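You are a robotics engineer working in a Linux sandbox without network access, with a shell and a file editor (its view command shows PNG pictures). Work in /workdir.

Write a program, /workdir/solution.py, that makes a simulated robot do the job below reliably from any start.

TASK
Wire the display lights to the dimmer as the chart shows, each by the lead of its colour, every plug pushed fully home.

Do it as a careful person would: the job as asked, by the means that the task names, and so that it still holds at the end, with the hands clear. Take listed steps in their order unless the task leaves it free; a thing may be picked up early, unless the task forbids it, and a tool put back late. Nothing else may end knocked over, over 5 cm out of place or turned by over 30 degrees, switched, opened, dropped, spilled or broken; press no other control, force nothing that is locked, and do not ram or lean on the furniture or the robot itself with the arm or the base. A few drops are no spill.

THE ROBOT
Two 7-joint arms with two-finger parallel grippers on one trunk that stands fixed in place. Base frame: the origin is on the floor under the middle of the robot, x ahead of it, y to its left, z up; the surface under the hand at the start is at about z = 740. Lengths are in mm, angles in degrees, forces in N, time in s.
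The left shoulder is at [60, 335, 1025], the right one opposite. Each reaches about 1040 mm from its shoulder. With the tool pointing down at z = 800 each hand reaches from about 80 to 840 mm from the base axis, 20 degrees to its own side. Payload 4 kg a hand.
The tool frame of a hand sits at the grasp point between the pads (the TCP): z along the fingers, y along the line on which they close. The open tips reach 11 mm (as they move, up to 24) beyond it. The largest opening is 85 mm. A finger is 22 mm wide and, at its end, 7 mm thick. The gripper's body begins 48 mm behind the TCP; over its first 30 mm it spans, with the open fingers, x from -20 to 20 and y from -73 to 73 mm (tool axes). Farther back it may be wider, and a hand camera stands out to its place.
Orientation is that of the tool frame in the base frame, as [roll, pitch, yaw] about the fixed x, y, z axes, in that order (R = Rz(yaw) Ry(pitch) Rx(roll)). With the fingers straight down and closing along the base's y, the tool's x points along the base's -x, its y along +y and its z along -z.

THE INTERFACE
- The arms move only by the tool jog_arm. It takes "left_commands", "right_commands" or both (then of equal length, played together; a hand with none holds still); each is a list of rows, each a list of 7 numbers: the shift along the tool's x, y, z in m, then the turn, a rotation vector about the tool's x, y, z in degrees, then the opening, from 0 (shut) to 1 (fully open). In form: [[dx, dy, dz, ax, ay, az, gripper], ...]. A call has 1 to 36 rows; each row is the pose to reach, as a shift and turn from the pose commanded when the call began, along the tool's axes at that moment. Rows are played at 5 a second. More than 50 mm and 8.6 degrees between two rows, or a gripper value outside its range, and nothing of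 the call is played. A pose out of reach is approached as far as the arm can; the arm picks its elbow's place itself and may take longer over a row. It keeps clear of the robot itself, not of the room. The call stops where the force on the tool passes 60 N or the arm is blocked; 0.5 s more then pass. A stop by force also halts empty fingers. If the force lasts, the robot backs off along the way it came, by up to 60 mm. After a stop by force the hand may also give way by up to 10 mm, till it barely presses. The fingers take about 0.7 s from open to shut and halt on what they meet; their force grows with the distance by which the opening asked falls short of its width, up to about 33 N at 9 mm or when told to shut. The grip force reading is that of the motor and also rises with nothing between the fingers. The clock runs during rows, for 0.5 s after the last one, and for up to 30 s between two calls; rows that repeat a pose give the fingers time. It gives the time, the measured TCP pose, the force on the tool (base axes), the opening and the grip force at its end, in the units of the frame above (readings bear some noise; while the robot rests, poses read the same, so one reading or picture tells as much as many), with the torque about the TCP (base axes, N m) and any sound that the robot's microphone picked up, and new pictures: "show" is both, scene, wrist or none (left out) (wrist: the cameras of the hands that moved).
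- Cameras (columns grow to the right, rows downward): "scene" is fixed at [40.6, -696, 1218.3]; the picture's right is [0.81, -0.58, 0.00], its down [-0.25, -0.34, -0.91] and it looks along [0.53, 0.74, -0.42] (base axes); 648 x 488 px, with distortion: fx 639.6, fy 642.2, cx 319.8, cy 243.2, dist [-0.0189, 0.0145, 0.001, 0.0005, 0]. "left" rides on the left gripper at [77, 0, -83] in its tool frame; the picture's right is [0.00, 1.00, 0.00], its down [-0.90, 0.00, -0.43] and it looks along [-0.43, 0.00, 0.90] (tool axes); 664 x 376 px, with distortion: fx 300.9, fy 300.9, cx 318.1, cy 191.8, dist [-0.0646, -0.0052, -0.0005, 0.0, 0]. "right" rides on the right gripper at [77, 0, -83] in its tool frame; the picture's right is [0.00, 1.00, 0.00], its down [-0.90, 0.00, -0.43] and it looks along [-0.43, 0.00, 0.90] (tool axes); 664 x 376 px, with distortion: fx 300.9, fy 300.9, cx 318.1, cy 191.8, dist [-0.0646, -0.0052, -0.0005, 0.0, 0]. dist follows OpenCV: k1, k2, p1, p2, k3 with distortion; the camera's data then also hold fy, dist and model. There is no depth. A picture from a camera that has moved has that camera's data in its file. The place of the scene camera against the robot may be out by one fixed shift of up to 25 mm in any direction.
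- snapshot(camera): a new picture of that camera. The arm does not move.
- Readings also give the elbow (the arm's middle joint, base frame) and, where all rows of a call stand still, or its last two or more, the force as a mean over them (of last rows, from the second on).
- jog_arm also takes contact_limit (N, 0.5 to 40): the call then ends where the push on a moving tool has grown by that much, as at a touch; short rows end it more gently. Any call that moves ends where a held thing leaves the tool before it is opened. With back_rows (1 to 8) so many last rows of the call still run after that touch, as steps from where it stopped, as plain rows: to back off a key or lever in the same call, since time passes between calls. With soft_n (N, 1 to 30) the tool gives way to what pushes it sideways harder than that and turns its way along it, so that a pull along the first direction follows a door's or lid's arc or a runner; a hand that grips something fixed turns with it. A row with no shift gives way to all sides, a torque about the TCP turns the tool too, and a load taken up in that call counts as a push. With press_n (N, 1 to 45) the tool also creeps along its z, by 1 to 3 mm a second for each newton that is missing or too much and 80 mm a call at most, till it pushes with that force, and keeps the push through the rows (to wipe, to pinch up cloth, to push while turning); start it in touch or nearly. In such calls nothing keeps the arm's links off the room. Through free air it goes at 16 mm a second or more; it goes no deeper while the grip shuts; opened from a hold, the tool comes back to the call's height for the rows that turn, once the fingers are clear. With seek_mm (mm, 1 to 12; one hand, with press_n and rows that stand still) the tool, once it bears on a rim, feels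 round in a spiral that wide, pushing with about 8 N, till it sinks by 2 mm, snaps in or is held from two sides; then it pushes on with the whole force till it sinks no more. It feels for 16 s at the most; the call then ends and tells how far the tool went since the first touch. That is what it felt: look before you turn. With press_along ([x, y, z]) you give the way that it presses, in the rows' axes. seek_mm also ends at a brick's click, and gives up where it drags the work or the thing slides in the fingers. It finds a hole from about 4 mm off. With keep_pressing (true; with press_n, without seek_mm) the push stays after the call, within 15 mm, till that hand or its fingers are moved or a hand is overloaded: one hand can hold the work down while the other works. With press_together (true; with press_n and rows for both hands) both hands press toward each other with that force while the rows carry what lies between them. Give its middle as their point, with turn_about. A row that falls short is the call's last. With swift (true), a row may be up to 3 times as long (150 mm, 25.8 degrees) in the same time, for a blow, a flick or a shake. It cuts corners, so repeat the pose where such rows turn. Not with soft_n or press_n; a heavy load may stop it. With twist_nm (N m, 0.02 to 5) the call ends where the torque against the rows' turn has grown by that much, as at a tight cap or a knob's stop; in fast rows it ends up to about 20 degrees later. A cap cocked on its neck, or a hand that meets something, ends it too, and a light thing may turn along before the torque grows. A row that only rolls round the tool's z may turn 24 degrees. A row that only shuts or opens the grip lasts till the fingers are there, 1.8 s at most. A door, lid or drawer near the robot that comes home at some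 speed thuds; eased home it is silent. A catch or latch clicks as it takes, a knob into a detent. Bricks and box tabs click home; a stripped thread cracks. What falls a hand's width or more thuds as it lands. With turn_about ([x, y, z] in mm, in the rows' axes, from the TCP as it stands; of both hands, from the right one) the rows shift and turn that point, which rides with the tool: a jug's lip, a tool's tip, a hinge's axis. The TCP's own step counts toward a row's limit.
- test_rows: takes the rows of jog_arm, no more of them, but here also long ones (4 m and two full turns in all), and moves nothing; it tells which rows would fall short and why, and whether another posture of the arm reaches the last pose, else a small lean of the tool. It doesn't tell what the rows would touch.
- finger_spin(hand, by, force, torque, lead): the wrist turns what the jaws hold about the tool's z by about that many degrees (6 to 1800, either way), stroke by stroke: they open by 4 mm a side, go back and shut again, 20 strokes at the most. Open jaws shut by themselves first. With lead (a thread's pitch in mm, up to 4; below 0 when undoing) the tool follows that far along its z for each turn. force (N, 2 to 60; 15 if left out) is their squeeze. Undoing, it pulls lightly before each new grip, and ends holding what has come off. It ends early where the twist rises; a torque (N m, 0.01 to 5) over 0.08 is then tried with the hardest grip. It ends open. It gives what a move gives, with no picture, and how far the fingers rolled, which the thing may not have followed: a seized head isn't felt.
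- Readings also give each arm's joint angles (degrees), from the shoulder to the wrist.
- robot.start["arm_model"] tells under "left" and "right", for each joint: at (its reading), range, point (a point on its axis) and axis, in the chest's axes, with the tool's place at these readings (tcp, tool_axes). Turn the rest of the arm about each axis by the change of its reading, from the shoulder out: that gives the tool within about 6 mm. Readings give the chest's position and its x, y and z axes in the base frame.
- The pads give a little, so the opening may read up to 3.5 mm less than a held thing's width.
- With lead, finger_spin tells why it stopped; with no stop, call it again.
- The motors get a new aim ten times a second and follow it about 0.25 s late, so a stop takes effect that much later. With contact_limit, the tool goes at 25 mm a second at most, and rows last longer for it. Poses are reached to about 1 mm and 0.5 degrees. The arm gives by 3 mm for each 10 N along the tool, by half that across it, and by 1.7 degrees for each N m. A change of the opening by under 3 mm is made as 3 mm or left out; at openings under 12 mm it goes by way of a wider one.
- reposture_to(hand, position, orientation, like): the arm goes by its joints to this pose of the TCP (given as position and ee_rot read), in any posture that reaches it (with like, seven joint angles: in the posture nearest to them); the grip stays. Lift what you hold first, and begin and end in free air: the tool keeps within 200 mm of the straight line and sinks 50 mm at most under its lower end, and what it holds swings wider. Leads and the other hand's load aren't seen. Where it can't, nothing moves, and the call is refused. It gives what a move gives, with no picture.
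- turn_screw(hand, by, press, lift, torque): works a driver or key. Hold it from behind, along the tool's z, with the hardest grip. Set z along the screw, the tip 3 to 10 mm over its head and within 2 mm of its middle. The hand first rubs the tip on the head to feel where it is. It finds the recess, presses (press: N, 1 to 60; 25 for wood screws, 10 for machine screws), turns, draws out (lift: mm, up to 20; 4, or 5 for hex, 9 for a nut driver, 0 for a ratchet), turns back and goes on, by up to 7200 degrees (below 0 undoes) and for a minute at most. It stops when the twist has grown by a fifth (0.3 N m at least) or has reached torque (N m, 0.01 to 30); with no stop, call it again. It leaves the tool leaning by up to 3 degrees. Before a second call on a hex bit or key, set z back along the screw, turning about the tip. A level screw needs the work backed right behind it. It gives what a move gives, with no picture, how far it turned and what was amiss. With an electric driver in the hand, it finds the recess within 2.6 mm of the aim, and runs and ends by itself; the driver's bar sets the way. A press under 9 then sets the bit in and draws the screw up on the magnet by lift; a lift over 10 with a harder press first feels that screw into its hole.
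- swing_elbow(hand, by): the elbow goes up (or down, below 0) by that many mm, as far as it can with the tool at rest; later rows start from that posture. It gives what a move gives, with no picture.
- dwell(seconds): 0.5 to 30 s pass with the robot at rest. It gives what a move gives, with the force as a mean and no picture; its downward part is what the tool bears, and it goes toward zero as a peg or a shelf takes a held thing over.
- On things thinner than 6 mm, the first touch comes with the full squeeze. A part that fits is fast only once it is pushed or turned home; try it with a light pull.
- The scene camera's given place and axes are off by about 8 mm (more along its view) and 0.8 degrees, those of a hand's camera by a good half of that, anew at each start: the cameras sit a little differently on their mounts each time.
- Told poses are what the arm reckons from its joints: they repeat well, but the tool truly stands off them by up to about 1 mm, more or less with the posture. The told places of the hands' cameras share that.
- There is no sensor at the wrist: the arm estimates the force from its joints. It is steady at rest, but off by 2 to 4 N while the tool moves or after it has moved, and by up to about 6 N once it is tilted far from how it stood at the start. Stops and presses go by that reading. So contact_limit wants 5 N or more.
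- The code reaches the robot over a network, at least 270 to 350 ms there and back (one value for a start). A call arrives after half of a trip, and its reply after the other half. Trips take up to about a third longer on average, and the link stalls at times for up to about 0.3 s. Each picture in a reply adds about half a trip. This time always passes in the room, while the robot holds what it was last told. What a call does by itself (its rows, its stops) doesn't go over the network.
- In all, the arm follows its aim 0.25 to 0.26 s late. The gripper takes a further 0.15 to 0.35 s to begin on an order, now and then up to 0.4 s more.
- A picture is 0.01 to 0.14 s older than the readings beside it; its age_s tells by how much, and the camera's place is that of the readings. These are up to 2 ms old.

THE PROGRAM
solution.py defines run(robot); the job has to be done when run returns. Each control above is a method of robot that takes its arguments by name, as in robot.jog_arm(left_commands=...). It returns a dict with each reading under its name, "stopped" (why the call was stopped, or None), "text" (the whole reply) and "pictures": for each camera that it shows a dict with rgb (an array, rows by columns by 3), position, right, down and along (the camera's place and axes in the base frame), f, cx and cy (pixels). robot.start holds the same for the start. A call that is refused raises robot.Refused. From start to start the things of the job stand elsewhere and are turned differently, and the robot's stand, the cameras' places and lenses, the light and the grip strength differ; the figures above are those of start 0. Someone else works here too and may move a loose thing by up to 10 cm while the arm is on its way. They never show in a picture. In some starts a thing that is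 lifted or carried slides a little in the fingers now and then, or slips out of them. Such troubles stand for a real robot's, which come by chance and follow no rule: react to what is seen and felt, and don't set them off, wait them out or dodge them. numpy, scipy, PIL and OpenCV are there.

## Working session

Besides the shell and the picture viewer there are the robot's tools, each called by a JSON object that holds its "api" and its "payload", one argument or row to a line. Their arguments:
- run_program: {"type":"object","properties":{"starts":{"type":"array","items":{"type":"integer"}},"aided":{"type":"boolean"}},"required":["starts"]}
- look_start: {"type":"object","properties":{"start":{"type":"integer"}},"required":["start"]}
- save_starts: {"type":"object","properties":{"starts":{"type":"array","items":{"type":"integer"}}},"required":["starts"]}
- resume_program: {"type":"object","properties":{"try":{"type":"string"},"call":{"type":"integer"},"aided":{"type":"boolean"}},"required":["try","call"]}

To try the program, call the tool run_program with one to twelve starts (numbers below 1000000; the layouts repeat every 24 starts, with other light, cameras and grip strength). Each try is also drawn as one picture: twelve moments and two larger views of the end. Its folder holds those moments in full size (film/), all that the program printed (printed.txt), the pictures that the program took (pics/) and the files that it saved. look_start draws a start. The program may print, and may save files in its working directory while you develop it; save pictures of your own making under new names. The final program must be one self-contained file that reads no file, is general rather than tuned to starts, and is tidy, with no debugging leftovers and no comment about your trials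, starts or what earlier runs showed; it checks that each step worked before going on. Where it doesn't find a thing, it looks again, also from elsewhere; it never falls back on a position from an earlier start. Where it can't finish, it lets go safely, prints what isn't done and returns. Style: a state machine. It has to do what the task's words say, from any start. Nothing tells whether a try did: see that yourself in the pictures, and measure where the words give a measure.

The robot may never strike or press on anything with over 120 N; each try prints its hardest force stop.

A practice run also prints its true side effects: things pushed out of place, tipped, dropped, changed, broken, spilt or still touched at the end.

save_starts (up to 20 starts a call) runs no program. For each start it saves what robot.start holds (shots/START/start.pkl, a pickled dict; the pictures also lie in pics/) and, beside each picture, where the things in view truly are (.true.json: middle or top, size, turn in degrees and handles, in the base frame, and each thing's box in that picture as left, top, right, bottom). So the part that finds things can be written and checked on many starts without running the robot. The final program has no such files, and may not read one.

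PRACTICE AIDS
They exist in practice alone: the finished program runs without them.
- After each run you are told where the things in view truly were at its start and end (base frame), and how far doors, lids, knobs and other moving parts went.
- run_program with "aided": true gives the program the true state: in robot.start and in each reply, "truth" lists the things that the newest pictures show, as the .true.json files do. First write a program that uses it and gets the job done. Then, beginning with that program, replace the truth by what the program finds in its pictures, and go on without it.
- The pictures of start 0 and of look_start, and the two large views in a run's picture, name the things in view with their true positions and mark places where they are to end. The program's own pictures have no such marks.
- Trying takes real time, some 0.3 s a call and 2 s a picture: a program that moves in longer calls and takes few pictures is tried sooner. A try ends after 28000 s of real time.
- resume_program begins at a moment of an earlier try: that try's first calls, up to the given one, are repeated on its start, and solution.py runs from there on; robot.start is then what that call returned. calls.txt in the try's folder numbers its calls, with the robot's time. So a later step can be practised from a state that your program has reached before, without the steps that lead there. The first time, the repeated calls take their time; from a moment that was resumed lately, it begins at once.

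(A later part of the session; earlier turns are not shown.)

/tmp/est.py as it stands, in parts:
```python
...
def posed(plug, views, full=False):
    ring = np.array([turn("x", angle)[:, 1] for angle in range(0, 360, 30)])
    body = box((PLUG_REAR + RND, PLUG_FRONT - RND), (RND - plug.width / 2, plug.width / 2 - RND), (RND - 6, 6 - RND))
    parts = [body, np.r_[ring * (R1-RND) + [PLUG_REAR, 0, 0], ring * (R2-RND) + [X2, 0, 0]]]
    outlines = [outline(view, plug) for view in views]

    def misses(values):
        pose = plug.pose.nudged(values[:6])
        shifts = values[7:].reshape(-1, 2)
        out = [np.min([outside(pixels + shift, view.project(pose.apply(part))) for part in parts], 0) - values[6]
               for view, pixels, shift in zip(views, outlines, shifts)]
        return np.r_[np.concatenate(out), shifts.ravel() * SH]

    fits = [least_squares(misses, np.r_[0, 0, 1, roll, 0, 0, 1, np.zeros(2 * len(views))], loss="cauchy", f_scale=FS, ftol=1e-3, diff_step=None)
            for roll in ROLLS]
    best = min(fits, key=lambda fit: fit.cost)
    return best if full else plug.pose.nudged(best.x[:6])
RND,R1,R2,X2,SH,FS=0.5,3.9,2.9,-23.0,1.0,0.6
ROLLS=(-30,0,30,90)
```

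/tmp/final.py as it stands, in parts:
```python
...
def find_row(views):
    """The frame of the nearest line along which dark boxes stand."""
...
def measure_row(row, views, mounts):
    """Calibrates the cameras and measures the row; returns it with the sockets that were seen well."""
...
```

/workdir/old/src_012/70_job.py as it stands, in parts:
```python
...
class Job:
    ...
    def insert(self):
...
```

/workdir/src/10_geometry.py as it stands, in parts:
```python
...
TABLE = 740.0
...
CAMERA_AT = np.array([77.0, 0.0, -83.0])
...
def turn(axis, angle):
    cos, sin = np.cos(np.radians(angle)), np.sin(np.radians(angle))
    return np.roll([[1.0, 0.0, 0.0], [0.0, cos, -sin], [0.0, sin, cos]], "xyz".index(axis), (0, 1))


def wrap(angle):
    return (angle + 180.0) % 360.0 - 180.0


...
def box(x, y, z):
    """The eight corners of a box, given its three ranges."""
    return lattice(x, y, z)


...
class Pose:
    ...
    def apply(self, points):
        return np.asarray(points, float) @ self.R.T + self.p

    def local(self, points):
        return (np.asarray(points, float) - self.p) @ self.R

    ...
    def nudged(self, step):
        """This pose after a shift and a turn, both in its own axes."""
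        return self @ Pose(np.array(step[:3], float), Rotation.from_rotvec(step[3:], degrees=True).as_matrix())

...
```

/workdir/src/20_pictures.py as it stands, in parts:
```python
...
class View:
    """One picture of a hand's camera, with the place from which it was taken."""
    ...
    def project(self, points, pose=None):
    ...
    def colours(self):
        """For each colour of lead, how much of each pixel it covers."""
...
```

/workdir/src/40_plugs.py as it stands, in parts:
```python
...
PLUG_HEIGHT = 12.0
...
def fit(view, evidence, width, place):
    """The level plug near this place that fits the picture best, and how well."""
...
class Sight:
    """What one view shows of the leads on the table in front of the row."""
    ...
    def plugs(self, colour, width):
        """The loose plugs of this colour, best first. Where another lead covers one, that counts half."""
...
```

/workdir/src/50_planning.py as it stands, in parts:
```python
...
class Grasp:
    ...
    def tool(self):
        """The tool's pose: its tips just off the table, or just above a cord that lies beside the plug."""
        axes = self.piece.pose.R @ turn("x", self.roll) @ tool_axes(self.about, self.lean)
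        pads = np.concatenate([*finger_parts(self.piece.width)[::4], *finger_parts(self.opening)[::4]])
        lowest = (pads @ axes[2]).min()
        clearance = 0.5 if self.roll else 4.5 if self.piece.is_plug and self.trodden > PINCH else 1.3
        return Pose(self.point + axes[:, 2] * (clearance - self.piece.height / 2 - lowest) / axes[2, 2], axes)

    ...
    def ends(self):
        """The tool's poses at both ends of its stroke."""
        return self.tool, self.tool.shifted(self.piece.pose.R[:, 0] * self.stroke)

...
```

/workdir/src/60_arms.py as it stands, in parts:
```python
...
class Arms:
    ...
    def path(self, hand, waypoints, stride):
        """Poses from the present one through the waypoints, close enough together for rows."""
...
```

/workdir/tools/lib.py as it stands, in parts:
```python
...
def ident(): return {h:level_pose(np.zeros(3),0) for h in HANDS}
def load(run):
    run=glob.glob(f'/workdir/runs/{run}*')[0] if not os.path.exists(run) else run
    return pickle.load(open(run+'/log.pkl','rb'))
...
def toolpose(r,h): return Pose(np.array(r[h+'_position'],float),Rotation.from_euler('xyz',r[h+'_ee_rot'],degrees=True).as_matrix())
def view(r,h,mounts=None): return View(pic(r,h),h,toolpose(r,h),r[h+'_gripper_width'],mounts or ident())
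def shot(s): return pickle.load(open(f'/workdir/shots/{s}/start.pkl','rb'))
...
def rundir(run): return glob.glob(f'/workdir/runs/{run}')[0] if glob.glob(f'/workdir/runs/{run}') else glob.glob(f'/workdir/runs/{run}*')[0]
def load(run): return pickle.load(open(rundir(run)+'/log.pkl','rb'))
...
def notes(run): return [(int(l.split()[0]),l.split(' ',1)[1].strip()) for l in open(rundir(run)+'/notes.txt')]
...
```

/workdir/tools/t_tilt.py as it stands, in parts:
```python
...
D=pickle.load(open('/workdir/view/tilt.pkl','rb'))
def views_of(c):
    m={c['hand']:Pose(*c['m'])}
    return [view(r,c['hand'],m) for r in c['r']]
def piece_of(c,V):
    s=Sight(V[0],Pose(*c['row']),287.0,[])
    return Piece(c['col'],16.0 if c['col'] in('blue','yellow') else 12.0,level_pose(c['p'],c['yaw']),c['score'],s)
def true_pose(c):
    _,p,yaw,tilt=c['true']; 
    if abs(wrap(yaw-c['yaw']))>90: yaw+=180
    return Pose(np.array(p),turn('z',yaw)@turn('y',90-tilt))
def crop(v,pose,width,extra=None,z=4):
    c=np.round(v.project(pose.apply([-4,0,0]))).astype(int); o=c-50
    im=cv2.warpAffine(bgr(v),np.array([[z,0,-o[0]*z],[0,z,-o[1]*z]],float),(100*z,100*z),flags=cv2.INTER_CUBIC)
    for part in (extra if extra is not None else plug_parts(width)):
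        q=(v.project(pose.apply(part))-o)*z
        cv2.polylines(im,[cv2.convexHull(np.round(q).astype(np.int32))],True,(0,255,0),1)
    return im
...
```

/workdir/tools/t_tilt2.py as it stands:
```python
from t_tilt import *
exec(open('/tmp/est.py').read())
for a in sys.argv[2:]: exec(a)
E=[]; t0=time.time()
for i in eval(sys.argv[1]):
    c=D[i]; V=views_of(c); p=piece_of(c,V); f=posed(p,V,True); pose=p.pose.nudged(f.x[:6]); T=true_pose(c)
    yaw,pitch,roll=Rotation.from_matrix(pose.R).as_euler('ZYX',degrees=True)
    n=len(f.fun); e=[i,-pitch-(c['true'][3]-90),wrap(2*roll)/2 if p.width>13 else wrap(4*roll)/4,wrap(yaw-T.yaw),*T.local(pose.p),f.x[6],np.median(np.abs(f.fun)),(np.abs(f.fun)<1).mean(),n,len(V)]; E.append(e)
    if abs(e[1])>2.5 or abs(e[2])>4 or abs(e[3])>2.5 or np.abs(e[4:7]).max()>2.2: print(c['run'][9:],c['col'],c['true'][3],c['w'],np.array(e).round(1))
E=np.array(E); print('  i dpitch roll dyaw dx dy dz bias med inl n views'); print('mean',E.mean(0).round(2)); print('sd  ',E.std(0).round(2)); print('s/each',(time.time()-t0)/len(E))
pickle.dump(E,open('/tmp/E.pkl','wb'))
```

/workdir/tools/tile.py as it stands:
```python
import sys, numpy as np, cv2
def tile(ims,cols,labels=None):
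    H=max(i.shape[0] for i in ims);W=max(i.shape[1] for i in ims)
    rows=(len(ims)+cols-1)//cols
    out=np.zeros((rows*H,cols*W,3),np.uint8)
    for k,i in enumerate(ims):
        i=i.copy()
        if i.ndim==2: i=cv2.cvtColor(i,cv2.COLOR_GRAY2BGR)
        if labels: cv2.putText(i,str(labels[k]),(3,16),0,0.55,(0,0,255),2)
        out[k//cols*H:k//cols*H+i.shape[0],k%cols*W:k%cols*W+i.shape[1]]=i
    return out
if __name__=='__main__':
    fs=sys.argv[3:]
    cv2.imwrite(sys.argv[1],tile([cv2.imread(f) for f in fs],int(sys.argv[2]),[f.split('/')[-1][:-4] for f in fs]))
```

```bash
cd /workdir/tools && python - <<'EOF'
s=open('/tmp/est.py').read()
a=s.index('    body = box'); b=s.index('    outlines =')
s=s[:a]+'''    half = np.array([13.9, plug.width / 2, PLUG_HEIGHT / 2])
    body = np.concatenate([box(*zip(-size, size)) for size in half - CH * (1 - np.eye(3))]) + [0.25, 0, 0]
    parts = [body, np.r_[ring * 4.4 + [-13.5, 0, 0], ring * 2.7 + [-23, 0, 0]], np.r_[ring * 2.2 + [-13.5, 0, 0], ring * 2.2 + [-40, 0, 0]]]
'''+s[b:]
s=s.replace("roll, 0, 0, 1, np","roll, 0, 0, 0, np").replace("RND,R1,R2,X2,SH,FS=0.5,3.9,2.9,-23.0,1.0,0.6","CH,SH,FS=1.45,2.0,0.6")
open('/tmp/est.py','w').write(s)
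EOF
python t_tilt2.py "range(0,162)"
```

```text
120 yellow 90 16.1 [  1.    1.3  -5.4  -0.6  -1.   -0.    0.4  -0.4   0.2   1.  456.    3. ]
120 blue 90 16.1 [  3.    1.3   4.5  -0.2  -1.2  -0.6   0.3  -0.4   0.2   1.  464.    3. ]
120 blue 103 16.1 [  5.    1.3   4.2   0.1  -0.5  -0.1   0.2  -0.4   0.1   1.  471.    3. ]
120 blue 103 16.1 [ 12.    1.1   4.   -0.2  -0.2  -0.1  -0.2  -0.4   0.2   1.  471.    3. ]
120 blue 107 16.1 [ 13.    1.4   4.7   0.3  -0.5  -0.5  -0.1  -0.5   0.2   1.  391.    3. ]
121 red 94 12.0 [ 20.    1.   -1.8  -0.3  -2.3  -0.5   0.4  -0.8   0.2   1.  424.    3. ]
121 black 90 12.0 [ 21.    0.7  -0.5   0.2  -0.3  -2.4   0.2  -0.3   0.2   0.9 285.    2. ]
121 blue 90 16.1 [ 26.    0.1   1.1   0.4  -2.3  -1.    0.4  -0.2   0.2   1.  251.    2. ]
121 black 90 12.0 [ 27.   -0.2   0.5   0.3  -2.9   0.   -0.4  -0.3   0.2   0.9 445.    3. ]
121 black 90 12.0 [ 28.   -0.1   0.5   0.1  -2.8  -0.4  -0.5  -0.2   0.2   1.  446.    3. ]
121 black 91 12.0 [ 29.    0.3   0.4   0.4  -2.9  -0.7   0.   -0.2   0.2   0.9 455.    3. ]
125 yellow 90 15.9 [ 32.    1.1  -5.4  -0.7  -0.7  -1.   -0.9  -0.4   0.2   1.  448.    3. ]
125 yellow 90 15.9 [ 33.    1.2  -4.4  -0.5  -0.2  -0.4  -0.7  -0.4   0.2   1.  448.    3. ]
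125 yellow 90 15.9 [ 34.    0.9  -4.4  -0.6   1.3  -0.3  -3.3  -0.2   0.1   1.  449.    3. ]
125 blue 98 15.9 [ 37.    1.4   4.5   0.2  -0.6  -0.5  -0.   -0.6   0.2   1.  445.    3. ]
125 red 90 11.8 [ 43.    1.7  -4.6   0.6  -0.5  -0.1  -0.2  -0.7   0.1   0.8 379.    3. ]
125 blue 98 15.9 [ 44.    0.8   5.3  -0.2  -0.5   0.1  -0.4  -0.5   0.1   1.  454.    3. ]
125 blue 108 15.9 [ 46.    0.9  -4.7  -0.3  -0.5  -0.    0.2  -0.6   0.2   1.  458.    3. ]
125 yellow 90 15.9 [ 47.    0.5  -5.6  -0.2   0.2  -0.6   0.   -0.3   0.2   0.8 457.    3. ]
128 blue 90 16.0 [ 65.    2.    5.9   0.7   0.2  -0.1   0.3  -0.4   0.2   1.  467.    3. ]
128 blue 90 16.0 [ 66.    2.    5.    0.    0.1   0.6  -0.   -0.5   0.2   1.  466.    3. ]
128 blue 90 16.0 [ 67.    1.9   4.9   0.5  -0.3   0.6   0.1  -0.5   0.2   1.  468.    3. ]
128 yellow 95 16.0 [ 69.    2.3  -4.2  -0.9  -0.5  -0.6   0.4  -0.4   0.2   1.  474.    3. ]
128 yellow 100 16.0 [ 70.    2.1  -4.3  -0.1  -0.3  -0.7   0.5  -0.3   0.1   1.  475.    3. ]
128 black 90 12.4 [ 71.    2.8  -8.6  -1.2  -2.1  -1.5  -1.3   0.6   0.5   0.7 433.    3. ]
128 black 90 12.1 [ 72.   -0.    1.2  -1.   -2.3  -0.5  -0.5  -0.1   0.2   0.9 427.    3. ]
128 black 90 12.1 [ 73.    1.1   2.3  -0.5  -2.3  -0.5  -0.6  -0.2   0.2   1.  418.    3. ]
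128 blue 90 16.0 [ 77.    2.2   5.2  -0.2   0.6   0.4  -0.2  -0.5   0.2   1.  445.    3. ]
128 blue 90 16.0 [ 78.    2.    5.1   0.4   1.2  -0.1  -0.8  -0.3   0.2   1.  471.    3. ]
128 blue 96 16.0 [ 79.    1.9   5.3  -0.2   0.5  -0.1   0.8  -0.5   0.1   1.  429.    3. ]
128 yellow 101 16.0 [ 81.    1.3  -4.5  -0.4  -0.7  -1.    0.   -0.4   0.1   1.  475.    3. ]
128 yellow 101 16.0 [ 82.    1.4  -4.3  -0.8  -0.3  -1.5  -0.1  -0.4   0.2   1.  477.    3. ]
130 blue 90 16.0 [ 83.    2.1   5.6   0.2  -1.1   0.4   0.5  -0.5   0.2   1.  449.    3. ]
130 blue 90 16.0 [ 84.    1.9   4.8   0.2  -0.6   0.6   0.9  -0.6   0.2   1.  446.    3. ]
130 red 90 12.0 [ 86.    0.9  -4.2  -0.5   0.6   0.5   0.2  -0.5   0.1   1.  422.    3. ]
130 blue 98 16.0 [ 90.    1.4   4.4   0.3  -0.4  -0.3   0.8  -0.5   0.2   1.  452.    3. ]
130 blue 104 16.0 [ 92.    1.1   4.2   0.5  -0.9  -0.    1.1  -0.6   0.2   1.  458.    3. ]
130 red 108 12.0 [ 95.    0.4  -4.7   0.3   0.2   0.2  -0.2  -0.5   0.1   1.  432.    3. ]
131 blue 90 15.9 [ 98.    1.5   4.7   0.   -0.9  -0.3   1.   -0.4   0.2   1.  461.    3. ]
131 blue 90 15.9 [ 99.    1.7   4.4   0.5  -1.1  -0.3   1.1  -0.4   0.2   1.  465.    3. ]
131 blue 90 15.9 [100.    1.6   4.   -0.2  -0.9  -0.7   0.2  -0.4   0.2   1.  461.    3. ]
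132 yellow 90 16.1 [115.    1.2  -5.7  -0.3  -0.2  -0.8  -1.   -0.1   0.2   1.  446.    3. ]
132 yellow 90 16.1 [116.    1.5  -4.8  -0.2  -1.2  -0.5   0.4  -0.3   0.2   0.9 440.    3. ]
132 yellow 90 16.1 [117.    2.   -4.9  -0.6  -0.2  -0.9   0.2  -0.3   0.2   0.9 434.    3. ]
132 blue 90 16.1 [118.    1.5   4.5   0.4  -0.3   0.8   0.   -0.4   0.2   1.  442.    3. ]
132 yellow 90 16.1 [127.    1.4  -4.7  -0.1  -0.6  -0.6   0.6  -0.3   0.2   1.  441.    3. ]
133 yellow 98 16.0 [133.    0.9  -0.2  -0.5   0.7   0.6  -3.3  -0.1   0.2   1.  480.    3. ]
133 yellow 99 16.0 [140.    0.3  -2.2  -0.6   0.3   0.2  -3.4  -0.    0.2   1.  480.    3. ]
134 yellow 90 15.9 [147.    1.4  -5.3  -0.2  -0.2   0.1   0.9  -0.3   0.2   1.  459.    3. ]
134 blue 107 15.9 [151.    1.3   4.4   0.2  -1.3   0.8   0.3  -0.4   0.2   1.  482.    3. ]
134 yellow 90 15.9 [159.    1.3  -4.8  -0.4   0.6  -0.4  -0.4  -0.2   0.2   1.  420.    3. ]
134 yellow 90 15.9 [160.    1.4  -4.3   0.1   0.8  -0.   -0.6  -0.2   0.1   1.  525.    3. ]
  i dpitch roll dyaw dx dy dz bias med inl n views
mean [ 80.5    1.     0.06  -0.04  -0.63  -0.19  -0.01  -0.38   0.17   0.98 429.91   2.91]
sd   [46.76  0.56  3.04  0.39  0.84  0.69  0.71  0.2   0.04  0.04 52.19  0.28]
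s/each 0.5435627846070278
```

```bash
cd /workdir && cat > tools/t_asl.py <<'EOF'
import sys; sys.path.insert(0,'/workdir/tools')
from lib import *
for f in sorted(glob.glob('/workdir/runs/0[12]*/log.pkl')):
    run=f.split('/')[-2]
    if run<'017' or run>'025': continue
    N=notes(run); L=None
    for i,(k,t) in enumerate(N):
        if t.startswith('move'): mv=t.split()
        if t.startswith('grip arc'): g=t
        if t.startswith('gripped') and g.startswith('grip arc 0.0'):
            w=float(t.split()[1]); W=16 if mv[2] in('blue','yellow') else 12
            if W+0.45<w<W+3.5 or (W==16 and 12.5<w<15.5):
                L=L or load(run); h=mv[1]; ws=[]
                for r in L[k:k+9]:
                    if r[h+'_gripper_width']>21: break
                    ws.append('%.1f@%.0f'%(r[h+'_gripper_width'],r['time']-L[k]['time']))
                print(run,k,mv[2],g[13:].replace('shift','s').replace('lean','l').split('for')[0],' '.join(ws))
EOF
python tools/t_asl.py
```

```text
017_start0 157 blue s -4.0 l 0.0 pin 0 trod 0  16.6@0 16.6@5 16.6@37 16.6@40 16.6@42 16.6@44 15.8@47
017_start0 244 yellow s -4.0 l 0.0 pin 0 trod 0  
017_start2 149 black s -4.0 l 10.0 pin 0 trod 114  12.8@0 12.8@5 12.4@26 12.4@40 12.4@42 12.4@44 12.4@48
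018_start1 28 yellow s -4.0 l 0.0 roll 15.0 pin 0 trod 0  16.7@0 16.7@5 16.7@11 16.7@13 16.7@14 16.0@18 16.0@23 16.0@25 16.0@28
018_start15 28 yellow s -4.0 l 0.0 roll 15.0 pin 0 trod 0  17.0@0 17.0@6 17.0@10 17.0@12 17.0@14 16.6@17 16.6@18 16.3@20 15.9@38
018_start15 84 yellow s 4.0 l 0.0 roll 0.0 pin 0 trod 24  12.6@0 12.6@2 12.6@10 12.6@12
018_start18 54 blue s -4.0 l 10.0 roll -15.0 pin 0 trod 0  17.3@0 17.3@5 17.3@8 17.3@10
018_start19 28 blue s -4.0 l 0.0 roll -15.0 pin 0 trod 0  17.2@0 16.8@6 16.8@10 16.8@12 16.8@14 16.3@17 16.0@21 16.0@23 16.0@25
018_start21 29 yellow s -4.0 l -15.0 roll 15.0 pin 0 trod 0  16.8@0 16.8@4 16.8@6 16.8@8 16.8@10
018_start3 28 yellow s -4.0 l 0.0 roll 15.0 pin 0 trod 0  17.1@0 16.8@6 16.8@12 16.8@14 16.8@15 16.4@18 16.4@20 16.4@22 16.1@30
018_start6 28 yellow s -4.0 l 0.0 roll 15.0 pin 0 trod 0  16.7@0 16.7@6 16.7@10 16.7@12 16.7@13 16.4@16 16.4@18 16.4@20 16.0@26
018_start8 28 yellow s -4.0 l 0.0 roll 15.0 pin 0 trod 0  17.3@0 17.3@5 17.3@12 17.3@14
019_start28 28 blue s -4.0 l -15.0 roll -15.0 pin 0 trod 0  16.8@0 16.8@6 16.8@8 16.8@10
019_start28 55 yellow s -4.0 l 0.0 roll 15.0 pin 0 trod 0  16.8@0 16.8@5 16.8@8 16.8@10
019_start30 28 yellow s -4.0 l 0.0 roll 15.0 pin 0 trod 0  16.8@0 16.0@5 16.0@8 16.0@10
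019_start46 28 blue s -4.0 l 0.0 roll -15.0 pin 0 trod 0  17.3@0 17.3@5 17.3@8 17.3@10
019_start46 56 yellow s -4.0 l -15.0 roll 15.0 pin 0 trod 0  16.7@0 16.7@4 16.7@7 16.7@9
021_start51 28 yellow s -4.0 l 0.0 roll 15.0 pin 0 trod 0  17.2@0 17.2@5 17.2@8 17.2@10
021_start52 28 blue s 4.0 l 0.0 roll -15.0 pin 0 trod 3  17.1@0 16.8@4 16.8@7 16.8@9
021_start52 55 yellow s -4.0 l 0.0 roll 15.0 pin 0 trod 0  16.8@0 16.8@5 16.8@8 16.8@10
021_start54 28 yellow s -4.0 l 0.0 roll 15.0 pin 0 trod 0  16.8@0 16.8@5 16.8@8 16.8@10
021_start54 109 red s -18.0 l 0.0 roll 0.0 pin 3 trod 113  13.2@0 13.2@4 13.2@10 13.2@12 13.2@14
021_start63 28 yellow s -4.0 l 0.0 roll 15.0 pin 0 trod 0  16.8@0 16.8@4 16.8@7 16.8@10
021_start66 67 blue s -4.0 l 0.0 roll -15.0 pin 0 trod 0  17.2@0 17.2@5 17.2@8 17.2@10
021_start67 29 blue s -4.0 l 0.0 roll -15.0 pin 0 trod 0  16.8@0 16.8@4 16.8@7 16.8@9
021_start68 48 blue s -4.0 l 0.0 roll -15.0 pin 0 trod 0  17.3@0 17.3@5 17.3@7 17.3@10
022_start75 28 yellow s -4.0 l 0.0 roll 15.0 pin 0 trod 0  17.2@0 17.2@2 17.2@4 17.2@6
022_start76 28 blue s 4.0 l 0.0 roll -15.0 pin 0 trod 0  17.2@0 17.2@2 17.2@5 17.2@6
022_start76 55 yellow s -4.0 l 0.0 roll 15.0 pin 0 trod 0  17.2@0 17.2@2 17.2@4 17.2@6
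022_start78 28 yellow s -4.0 l 0.0 roll 15.0 pin 0 trod 0  16.7@0 16.7@2 16.7@4 16.7@6
022_start78 87 blue s -4.0 l 0.0 roll 0.0 pin 0 trod 0  16.5@0 15.9@5 15.9@10 15.9@14 15.9@17 15.9@18 15.9@22
022_start87 28 yellow s -4.0 l 0.0 roll 15.0 pin 0 trod 0  17.1@0 17.1@2 17.1@4 17.1@6
022_start90 90 blue s -4.0 l 0.0 roll -15.0 pin 0 trod 0  16.7@0 16.7@2 16.7@4 16.7@6
022_start91 28 blue s -4.0 l 0.0 roll -15.0 pin 0 trod 0  16.6@0 16.6@2 16.6@4 16.6@6
022_start92 41 blue s -4.0 l 0.0 roll -15.0 pin 0 trod 0  17.3@0 17.3@2 17.3@5 17.3@7
022_start94 28 blue s -4.0 l 0.0 roll -15.0 pin 0 trod 0  16.9@0 16.9@2 16.9@5 16.9@6
022_start94 70 yellow s 4.0 l -15.0 roll 15.0 pin 0 trod 0  16.9@0 16.9@2 16.9@5 16.9@7
023_start80 28 yellow s -4.0 l 0.0 roll 15.0 pin 0 trod 0  17.2@0 17.2@2 17.2@4 17.2@6
```

```bash
cd /workdir/tools && cat > /tmp/est.py <<'EOF'
@lru_cache(maxsize=None)
def plug_shape(width):
    """The convex parts of a plug: its bevelled body, its sleeve, the start of its cord, and its metal tip."""
    sizes = np.array([13.9, width / 2, PLUG_HEIGHT / 2]) - CH * (1 - np.eye(3))
    ring = np.array([turn("x", angle)[:, 1] for angle in range(0, 360, 30)])
    cones = [((-13.5, 4.4), (-23.0, 2.7)), ((-13.5, 2.2), (-40.0, 2.2))]
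    return [np.concatenate([box(*zip(-size, size)) for size in sizes]) + [0.25, 0.0, 0.0],
            *[np.concatenate([ring * radius + [x, 0.0, 0.0] for x, radius in cone]) for cone in cones]]


def outline(view, plug):
    """The pixels near a plug at which its colour ends."""
    corner = np.floor(view.project(plug.pose.p)) - 48
    zoom = np.c_[3.0 * np.eye(2), -3.0 * corner]
    share = cv2.warpAffine(view.colours[plug.colour], zoom, (288, 288))
    rim = (share > 0.5) & ~ndimage.binary_erosion(share > 0.5, border_value=1)
    pixels = np.argwhere(rim)[::3, ::-1] / 3.0 + corner
    around = plug.pose.apply(box((-24, 19), (-14, 14), (-6, 12)))
    return pixels[outside(pixels, view.project(around)) < 0]


def outside(pixels, corners):
    """How far these pixels lie outside the convex hull of some corners."""
    hull = corners[cv2.convexHull(corners.astype(np.float32), returnPoints=False)[:, 0]]
    normals = (np.roll(hull, -1, 0) - hull) @ [[0.0, -1.0], [1.0, 0.0]]
    normals /= np.linalg.norm(normals, axis=1, keepdims=True)
    return (pixels @ normals.T - (hull * normals).sum(1)).max(1)


def posed(plug, views, full=False):
    parts = plug_shape(plug.width)
    outlines = [outline(view, plug) for view in views]

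    def misses(values):
        pose = plug.pose.nudged(values[:6])
        shifts = values[7:].reshape(-1, 2)
        out = [np.min([outside(pixels + shift, view.project(pose.apply(part))) for part in parts], 0) - values[6]
               for view, pixels, shift in zip(views, outlines, shifts)]
        return np.r_[np.concatenate(out), np.repeat(shifts.ravel() * SH, REP)]

    fits = [least_squares(misses, np.r_[0, 0, 1, roll, 0, 0, 0, np.zeros(2 * len(views))], loss="cauchy", f_scale=FS, ftol=FT, x_scale=np.r_[1,1,1,5,5,5,1,np.ones(2*len(views))])
            for roll in ROLLS]
    best = min(fits, key=lambda fit: fit.cost)
    best.fits=fits
    return best if full else plug.pose.nudged(best.x[:6])
CH,SH,FS,FT,REP=1.45,0.5,0.6,1e-4,16
ROLLS=(-30,0,30,90)
EOF
cat > t_tilt2.py <<'EOF'
from t_tilt import *
exec(open('/tmp/est.py').read())
for a in sys.argv[2:]: exec(a)
E=[]; t0=time.time()
for i in eval(sys.argv[1]):
    c=D[i]; V=views_of(c); p=piece_of(c,V); f=posed(p,V,True); pose=p.pose.nudged(f.x[:6]); T=true_pose(c)
    yaw,pitch,roll=Rotation.from_matrix(pose.R).as_euler('ZYX',degrees=True)
    low=min(pose.apply(q)[:,2].min() for q in plug_shape(p.width)[:2])-TABLE
    n=len(f.fun); e=[i,-pitch-(c['true'][3]-90),wrap(2*roll)/2 if p.width>13 else wrap(4*roll)/4,wrap(yaw-T.yaw),*T.local(pose.p),pose.p[2]-low-T.p[2],f.x[6],np.median(np.abs(f.fun)),(np.abs(f.fun)<1).mean(),n,len(V)]; E.append(e)
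    if abs(e[1]-1)>2 or abs(e[2])>7 or abs(e[3])>2.5 or np.abs(e[4:7]).max()>2.2: print(c['run'][9:],c['col'],c['true'][3],c['w'],np.array(e).round(1),f.x[7:].round(1))
E=np.array(E); print('  i dpitch roll dyaw dx dy dz dzTouch bias med inl n views'); print('mean',E.mean(0).round(2)); print('sd  ',E.std(0).round(2)); print('s/each',(time.time()-t0)/len(E))
pickle.dump(E,open('/tmp/E.pkl','wb'))
EOF
python t_tilt2.py "range(0,162,2)" & python t_tilt2.py "range(1,162,2)" > /tmp/o2; wait; cat /tmp/o2
```

```text
121 red 94 12.0 [ 20.    1.   -1.8  -0.3  -2.4  -0.5   0.4   0.2  -0.8   0.1   1.  514.    3. ] [-0.1 -0.2  0.1  0.3  0.  -0.1]
121 blue 90 16.1 [ 26.    0.1   1.1   0.4  -2.3  -1.    0.4   0.1  -0.2   0.1   1.  311.    2. ] [ 0. -0. -0.  0.]
121 black 90 12.0 [ 28.   -0.1   0.6   0.1  -2.8  -0.4  -0.4   0.1  -0.2   0.1   1.  536.    3. ] [ 0.2  0.  -0.1  0.1 -0.1 -0.2]
128 black 90 12.1 [ 72.   -0.    1.2  -1.   -2.3  -0.5  -0.5   0.1  -0.1   0.2   0.9 517.    3. ] [-0.  -0.2  0.1  0.  -0.   0.2]
  i dpitch roll dyaw dx dy dz dzTouch bias med inl n views
mean [ 80.     1.    -0.03  -0.01  -0.73  -0.22   0.13   0.32  -0.4    0.14   0.98 516.41   2.91]
sd   [46.76  0.55  2.84  0.4   0.79  0.65  0.52  0.37  0.18  0.03  0.03 57.5   0.28]
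s/each 0.5589250752955307
121 black 90 12.0 [ 21.    0.7  -0.4   0.2  -0.3  -2.4   0.2   0.2  -0.3   0.1   1.  345.    2. ] [ 0.  -0.1 -0.   0.1]
121 black 90 12.0 [ 27.   -0.2   0.5   0.2  -2.9   0.   -0.4   0.1  -0.3   0.1   1.  535.    3. ] [-0.1 -0.   0.   0.1  0.1 -0.1]
121 black 91 12.0 [ 29.    0.3   0.5   0.4  -2.9  -0.7  -0.    0.3  -0.2   0.1   0.9 545.    3. ] [ 0.3  0.2 -0.2 -0.2 -0.2 -0. ]
128 black 90 12.4 [ 71.    2.8  -8.3  -1.2  -2.   -1.7  -1.3   1.2   0.6   0.4   0.8 523.    3. ] [ 0.8  0.1 -0.2 -0.4 -0.4  0.2]
128 black 90 12.1 [ 73.    1.2   2.3  -0.5  -2.3  -0.5  -0.6   0.4  -0.2   0.2   1.  508.    3. ] [ 0.1  0.1  0.  -0.3 -0.1  0.2]
  i dpitch roll dyaw dx dy dz dzTouch bias med inl n views
mean [ 81.     1.02   0.16  -0.06  -0.64  -0.15   0.08   0.33  -0.38   0.14   0.98 518.22   2.91]
sd   [46.76  0.58  3.22  0.37  0.81  0.72  0.5   0.42  0.2   0.03  0.04 61.05  0.28]
s/each 0.5642745965792809
```

```bash
cd /workdir/tools && cat >> lib.py <<'EOF'
def picview(run,name,opening=26.0,mounts=None):
    f=glob.glob(f'{rundir(run)}/pics/{name}*.png')[0]; p=json.load(open(f[:-4]+'.json')); p['rgb']=cv2.imread(f)[...,::-1].copy()
    A=np.array([p['right'],p['down'],p['along']]).T; C=np.array([[0,1,0],[-0.9026,0,-0.4305],[-0.4305,0,0.9026]]).T
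    R=Rotation.from_matrix(A@C.T).as_matrix(); h='left' if 'left' in f else 'right'
    return View(p,h,Pose(np.array(p['position'])-R@CAMERA_AT,R),opening,mounts or ident())
def piccal(run):
    names=[os.path.basename(f)[:-4] for f in sorted(glob.glob(f'{rundir(run)}/pics/*.png')) if 'scene' not in f][2:]
    m=ident(); V=[picview(run,n,85.0,m) for n in names[:14]]
    row,S=measure_row(find_row(V[:2]),V[2:],m); return row,m,S
EOF
cat > t_tilt4.py <<'EOF'
from t_tilt import *
exec(open('/tmp/est.py').read())
run='026_start99'; row,m,S=piccal(run); print(row.p,len(S))
ims=[]
for hov,sv in (('196_r','193'),('230_r','228'),('246_r','244'),('306_r','304'),('365_r','363'),('409_r','407'),('562_r','560'),('620_r','618'),('678_r','676'),('706_r','704')):
    V=[picview(run,hov,26.0,m)]+[picview(run,sv+'_'+h,85.0,m) for h in 'lr']
    s=Sight(V[0],row,287.0,[]); p=min(s.plugs('yellow',16.0),key=lambda p:np.linalg.norm(p.pose.p-V[0].tool.p))
    V=[v for v in V if 20<v.project(p.pose.p)[0]<640 and 20<v.project(p.pose.p)[1]<250]
    f=posed(p,V,True); pose=p.pose.nudged(f.x[:6]); f1=posed(p,V[:1],True)
    print(hov,len(V),'score %.2f'%p.score,'ypr',Rotation.from_matrix(p.pose.R.T@pose.R).as_euler('ZYX',degrees=True).round(1),f.x[:3].round(1),'inl %.2f'%(np.abs(f.fun)<1).mean(),[(round(g.x[3]),round(g.cost,1)) for g in f.fits],'single',f1.x[3:5].round())
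    ims.append(crop(V[0],pose,16,plug_shape(16.0)[:2],3))
cv2.imwrite('/workdir/view/a.png',np.vstack([np.hstack(ims[:5]),np.hstack(ims[5:])]))
EOF
python t_tilt4.py
```

```text
[708.98   0.07 740.  ] 8
196_r 3 score 0.91 ypr [-0.2  9.5 -0.6] [-0.7 -0.   3.8] inl 0.99 [(-4, np.float64(11.6)), (-1, np.float64(8.9)), (-1, np.float64(8.9)), (59, np.float64(30.5))] single [-1.  9.]
230_r 2 score 0.94 ypr [ 0.7 -0.2 30.7] [0.3 0.2 2.7] inl 1.00 [(-31, np.float64(15.0)), (31, np.float64(5.4)), (31, np.float64(5.4)), (149, np.float64(15.0))] single [30.  1.]
246_r 2 score 0.93 ypr [ 3.1 -1.3 31.6] [1.  0.4 0.1] inl 1.00 [(-32, np.float64(12.0)), (32, np.float64(4.9)), (32, np.float64(4.9)), (148, np.float64(12.0))] single [32.  1.]
306_r 3 score 0.94 ypr [ 1.6 -0.2 34.5] [ 0.1 -0.4  3.6] inl 1.00 [(-30, np.float64(28.4)), (-4, np.float64(57.9)), (35, np.float64(10.1)), (150, np.float64(28.4))] single [35.  2.]
365_r 2 score 0.94 ypr [ 1.6 -1.4 32.1] [ 1.  -0.1  1.4] inl 1.00 [(-30, np.float64(13.2)), (0, np.float64(28.7)), (32, np.float64(5.9)), (150, np.float64(13.2))] single [32.  0.]
409_r 3 score 0.85 ypr [-0.  23.5 -0.5] [-0.2  0.4  5.7] inl 0.96 [(0, np.float64(19.6)), (0, np.float64(19.6)), (36, np.float64(53.7)), (132, np.float64(57.7))] single [ 0. 21.]
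562_r 3 score 0.94 ypr [ 1.4  0.2 37.8] [ 0.4 -0.1  2.9] inl 1.00 [(-34, np.float64(28.9)), (38, np.float64(9.7)), (38, np.float64(9.7)), (146, np.float64(28.9))] single [36.  1.]
620_r 2 score 0.93 ypr [ 1.6 -0.4 37.3] [ 0.1 -0.4  3.2] inl 1.00 [(-26, np.float64(15.5)), (-26, np.float64(15.5)), (37, np.float64(5.8)), (154, np.float64(15.5))] single [36.  1.]
678_r 2 score 0.95 ypr [ 1.3 -0.8 35.7] [-0.5  0.6  2.6] inl 1.00 [(-26, np.float64(15.2)), (36, np.float64(6.0)), (36, np.float64(6.0)), (154, np.float64(15.2))] single [35.  1.]
706_r 3 score 0.88 ypr [ 0.7 13.2 -2. ] [-0.7  0.   4.2] inl 0.95 [(-7, np.float64(25.3)), (-2, np.float64(23.9)), (1, np.float64(25.0)), (41, np.float64(33.6))] single [-2. 14.]
```

View /workdir/view/a.png

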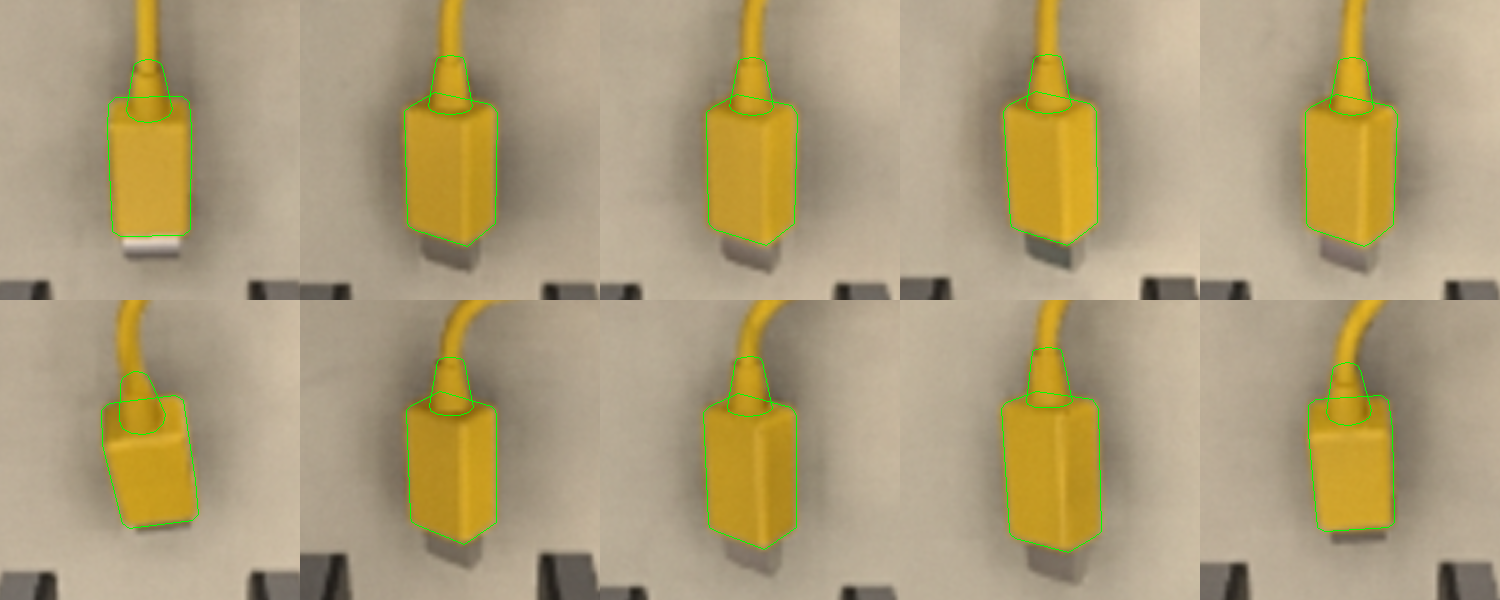

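```bash
cd /workdir && ls && wc -l src/*.py && cat /tmp/est.py && diff -r src old/src_026 && echo same
```

```text
dev
old
pics
runs
shots
solution.py
src
start0
tools
view
  162 src/10_geometry.py
  114 src/20_pictures.py
  177 src/30_row.py
   76 src/35_chart.py
  260 src/40_plugs.py
  237 src/50_planning.py
  115 src/60_arms.py
  655 src/70_job.py
 1796 total
@lru_cache(maxsize=None)
def plug_shape(width):
    """The convex parts of a plug: its bevelled body, its sleeve, the start of its cord, and its metal tip."""
    sizes = np.array([13.9, width / 2, PLUG_HEIGHT / 2]) - CH * (1 - np.eye(3))
    ring = np.array([turn("x", angle)[:, 1] for angle in range(0, 360, 30)])
    cones = [((-13.5, 4.4), (-23.0, 2.7)), ((-13.5, 2.2), (-40.0, 2.2))]
    return [np.concatenate([box(*zip(-size, size)) for size in sizes]) + [0.25, 0.0, 0.0],
            *[np.concatenate([ring * radius + [x, 0.0, 0.0] for x, radius in cone]) for cone in cones]]


def outline(view, plug):
    """The pixels near a plug at which its colour ends."""
    corner = np.floor(view.project(plug.pose.p)) - 48
    zoom = np.c_[3.0 * np.eye(2), -3.0 * corner]
    share = cv2.warpAffine(view.colours[plug.colour], zoom, (288, 288))
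    rim = (share > 0.5) & ~ndimage.binary_erosion(share > 0.5, border_value=1)
    pixels = np.argwhere(rim)[::3, ::-1] / 3.0 + corner
    around = plug.pose.apply(box((-24, 19), (-14, 14), (-6, 12)))
    return pixels[outside(pixels, view.project(around)) < 0]


def outside(pixels, corners):
    """How far these pixels lie outside the convex hull of some corners."""
    hull = corners[cv2.convexHull(corners.astype(np.float32), returnPoints=False)[:, 0]]
    normals = (np.roll(hull, -1, 0) - hull) @ [[0.0, -1.0], [1.0, 0.0]]
    normals /= np.linalg.norm(normals, axis=1, keepdims=True)
    return (pixels @ normals.T - (hull * normals).sum(1)).max(1)


def posed(plug, views, full=False):
    parts = plug_shape(plug.width)
    outlines = [outline(view, plug) for view in views]

    def misses(values):
        pose = plug.pose.nudged(values[:6])
        shifts = values[7:].reshape(-1, 2)
        out = [np.min([outside(pixels + shift, view.project(pose.apply(part))) for part in parts], 0) - values[6]
               for view, pixels, shift in zip(views, outlines, shifts)]
        return np.r_[np.concatenate(out), np.repeat(shifts.ravel() * SH, REP)]

    fits = [least_squares(misses, np.r_[0, 0, 1, roll, 0, 0, 0, np.zeros(2 * len(views))], loss="cauchy", f_scale=FS, ftol=FT, x_scale=np.r_[1,1,1,5,5,5,1,np.ones(2*len(views))])
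            for roll in ROLLS]
    best = min(fits, key=lambda fit: fit.cost)
    best.fits=fits
    return best if full else plug.pose.nudged(best.x[:6])
CH,SH,FS,FT,REP=1.45,0.5,0.6,1e-4,16
ROLLS=(-30,0,30,90)
same
```

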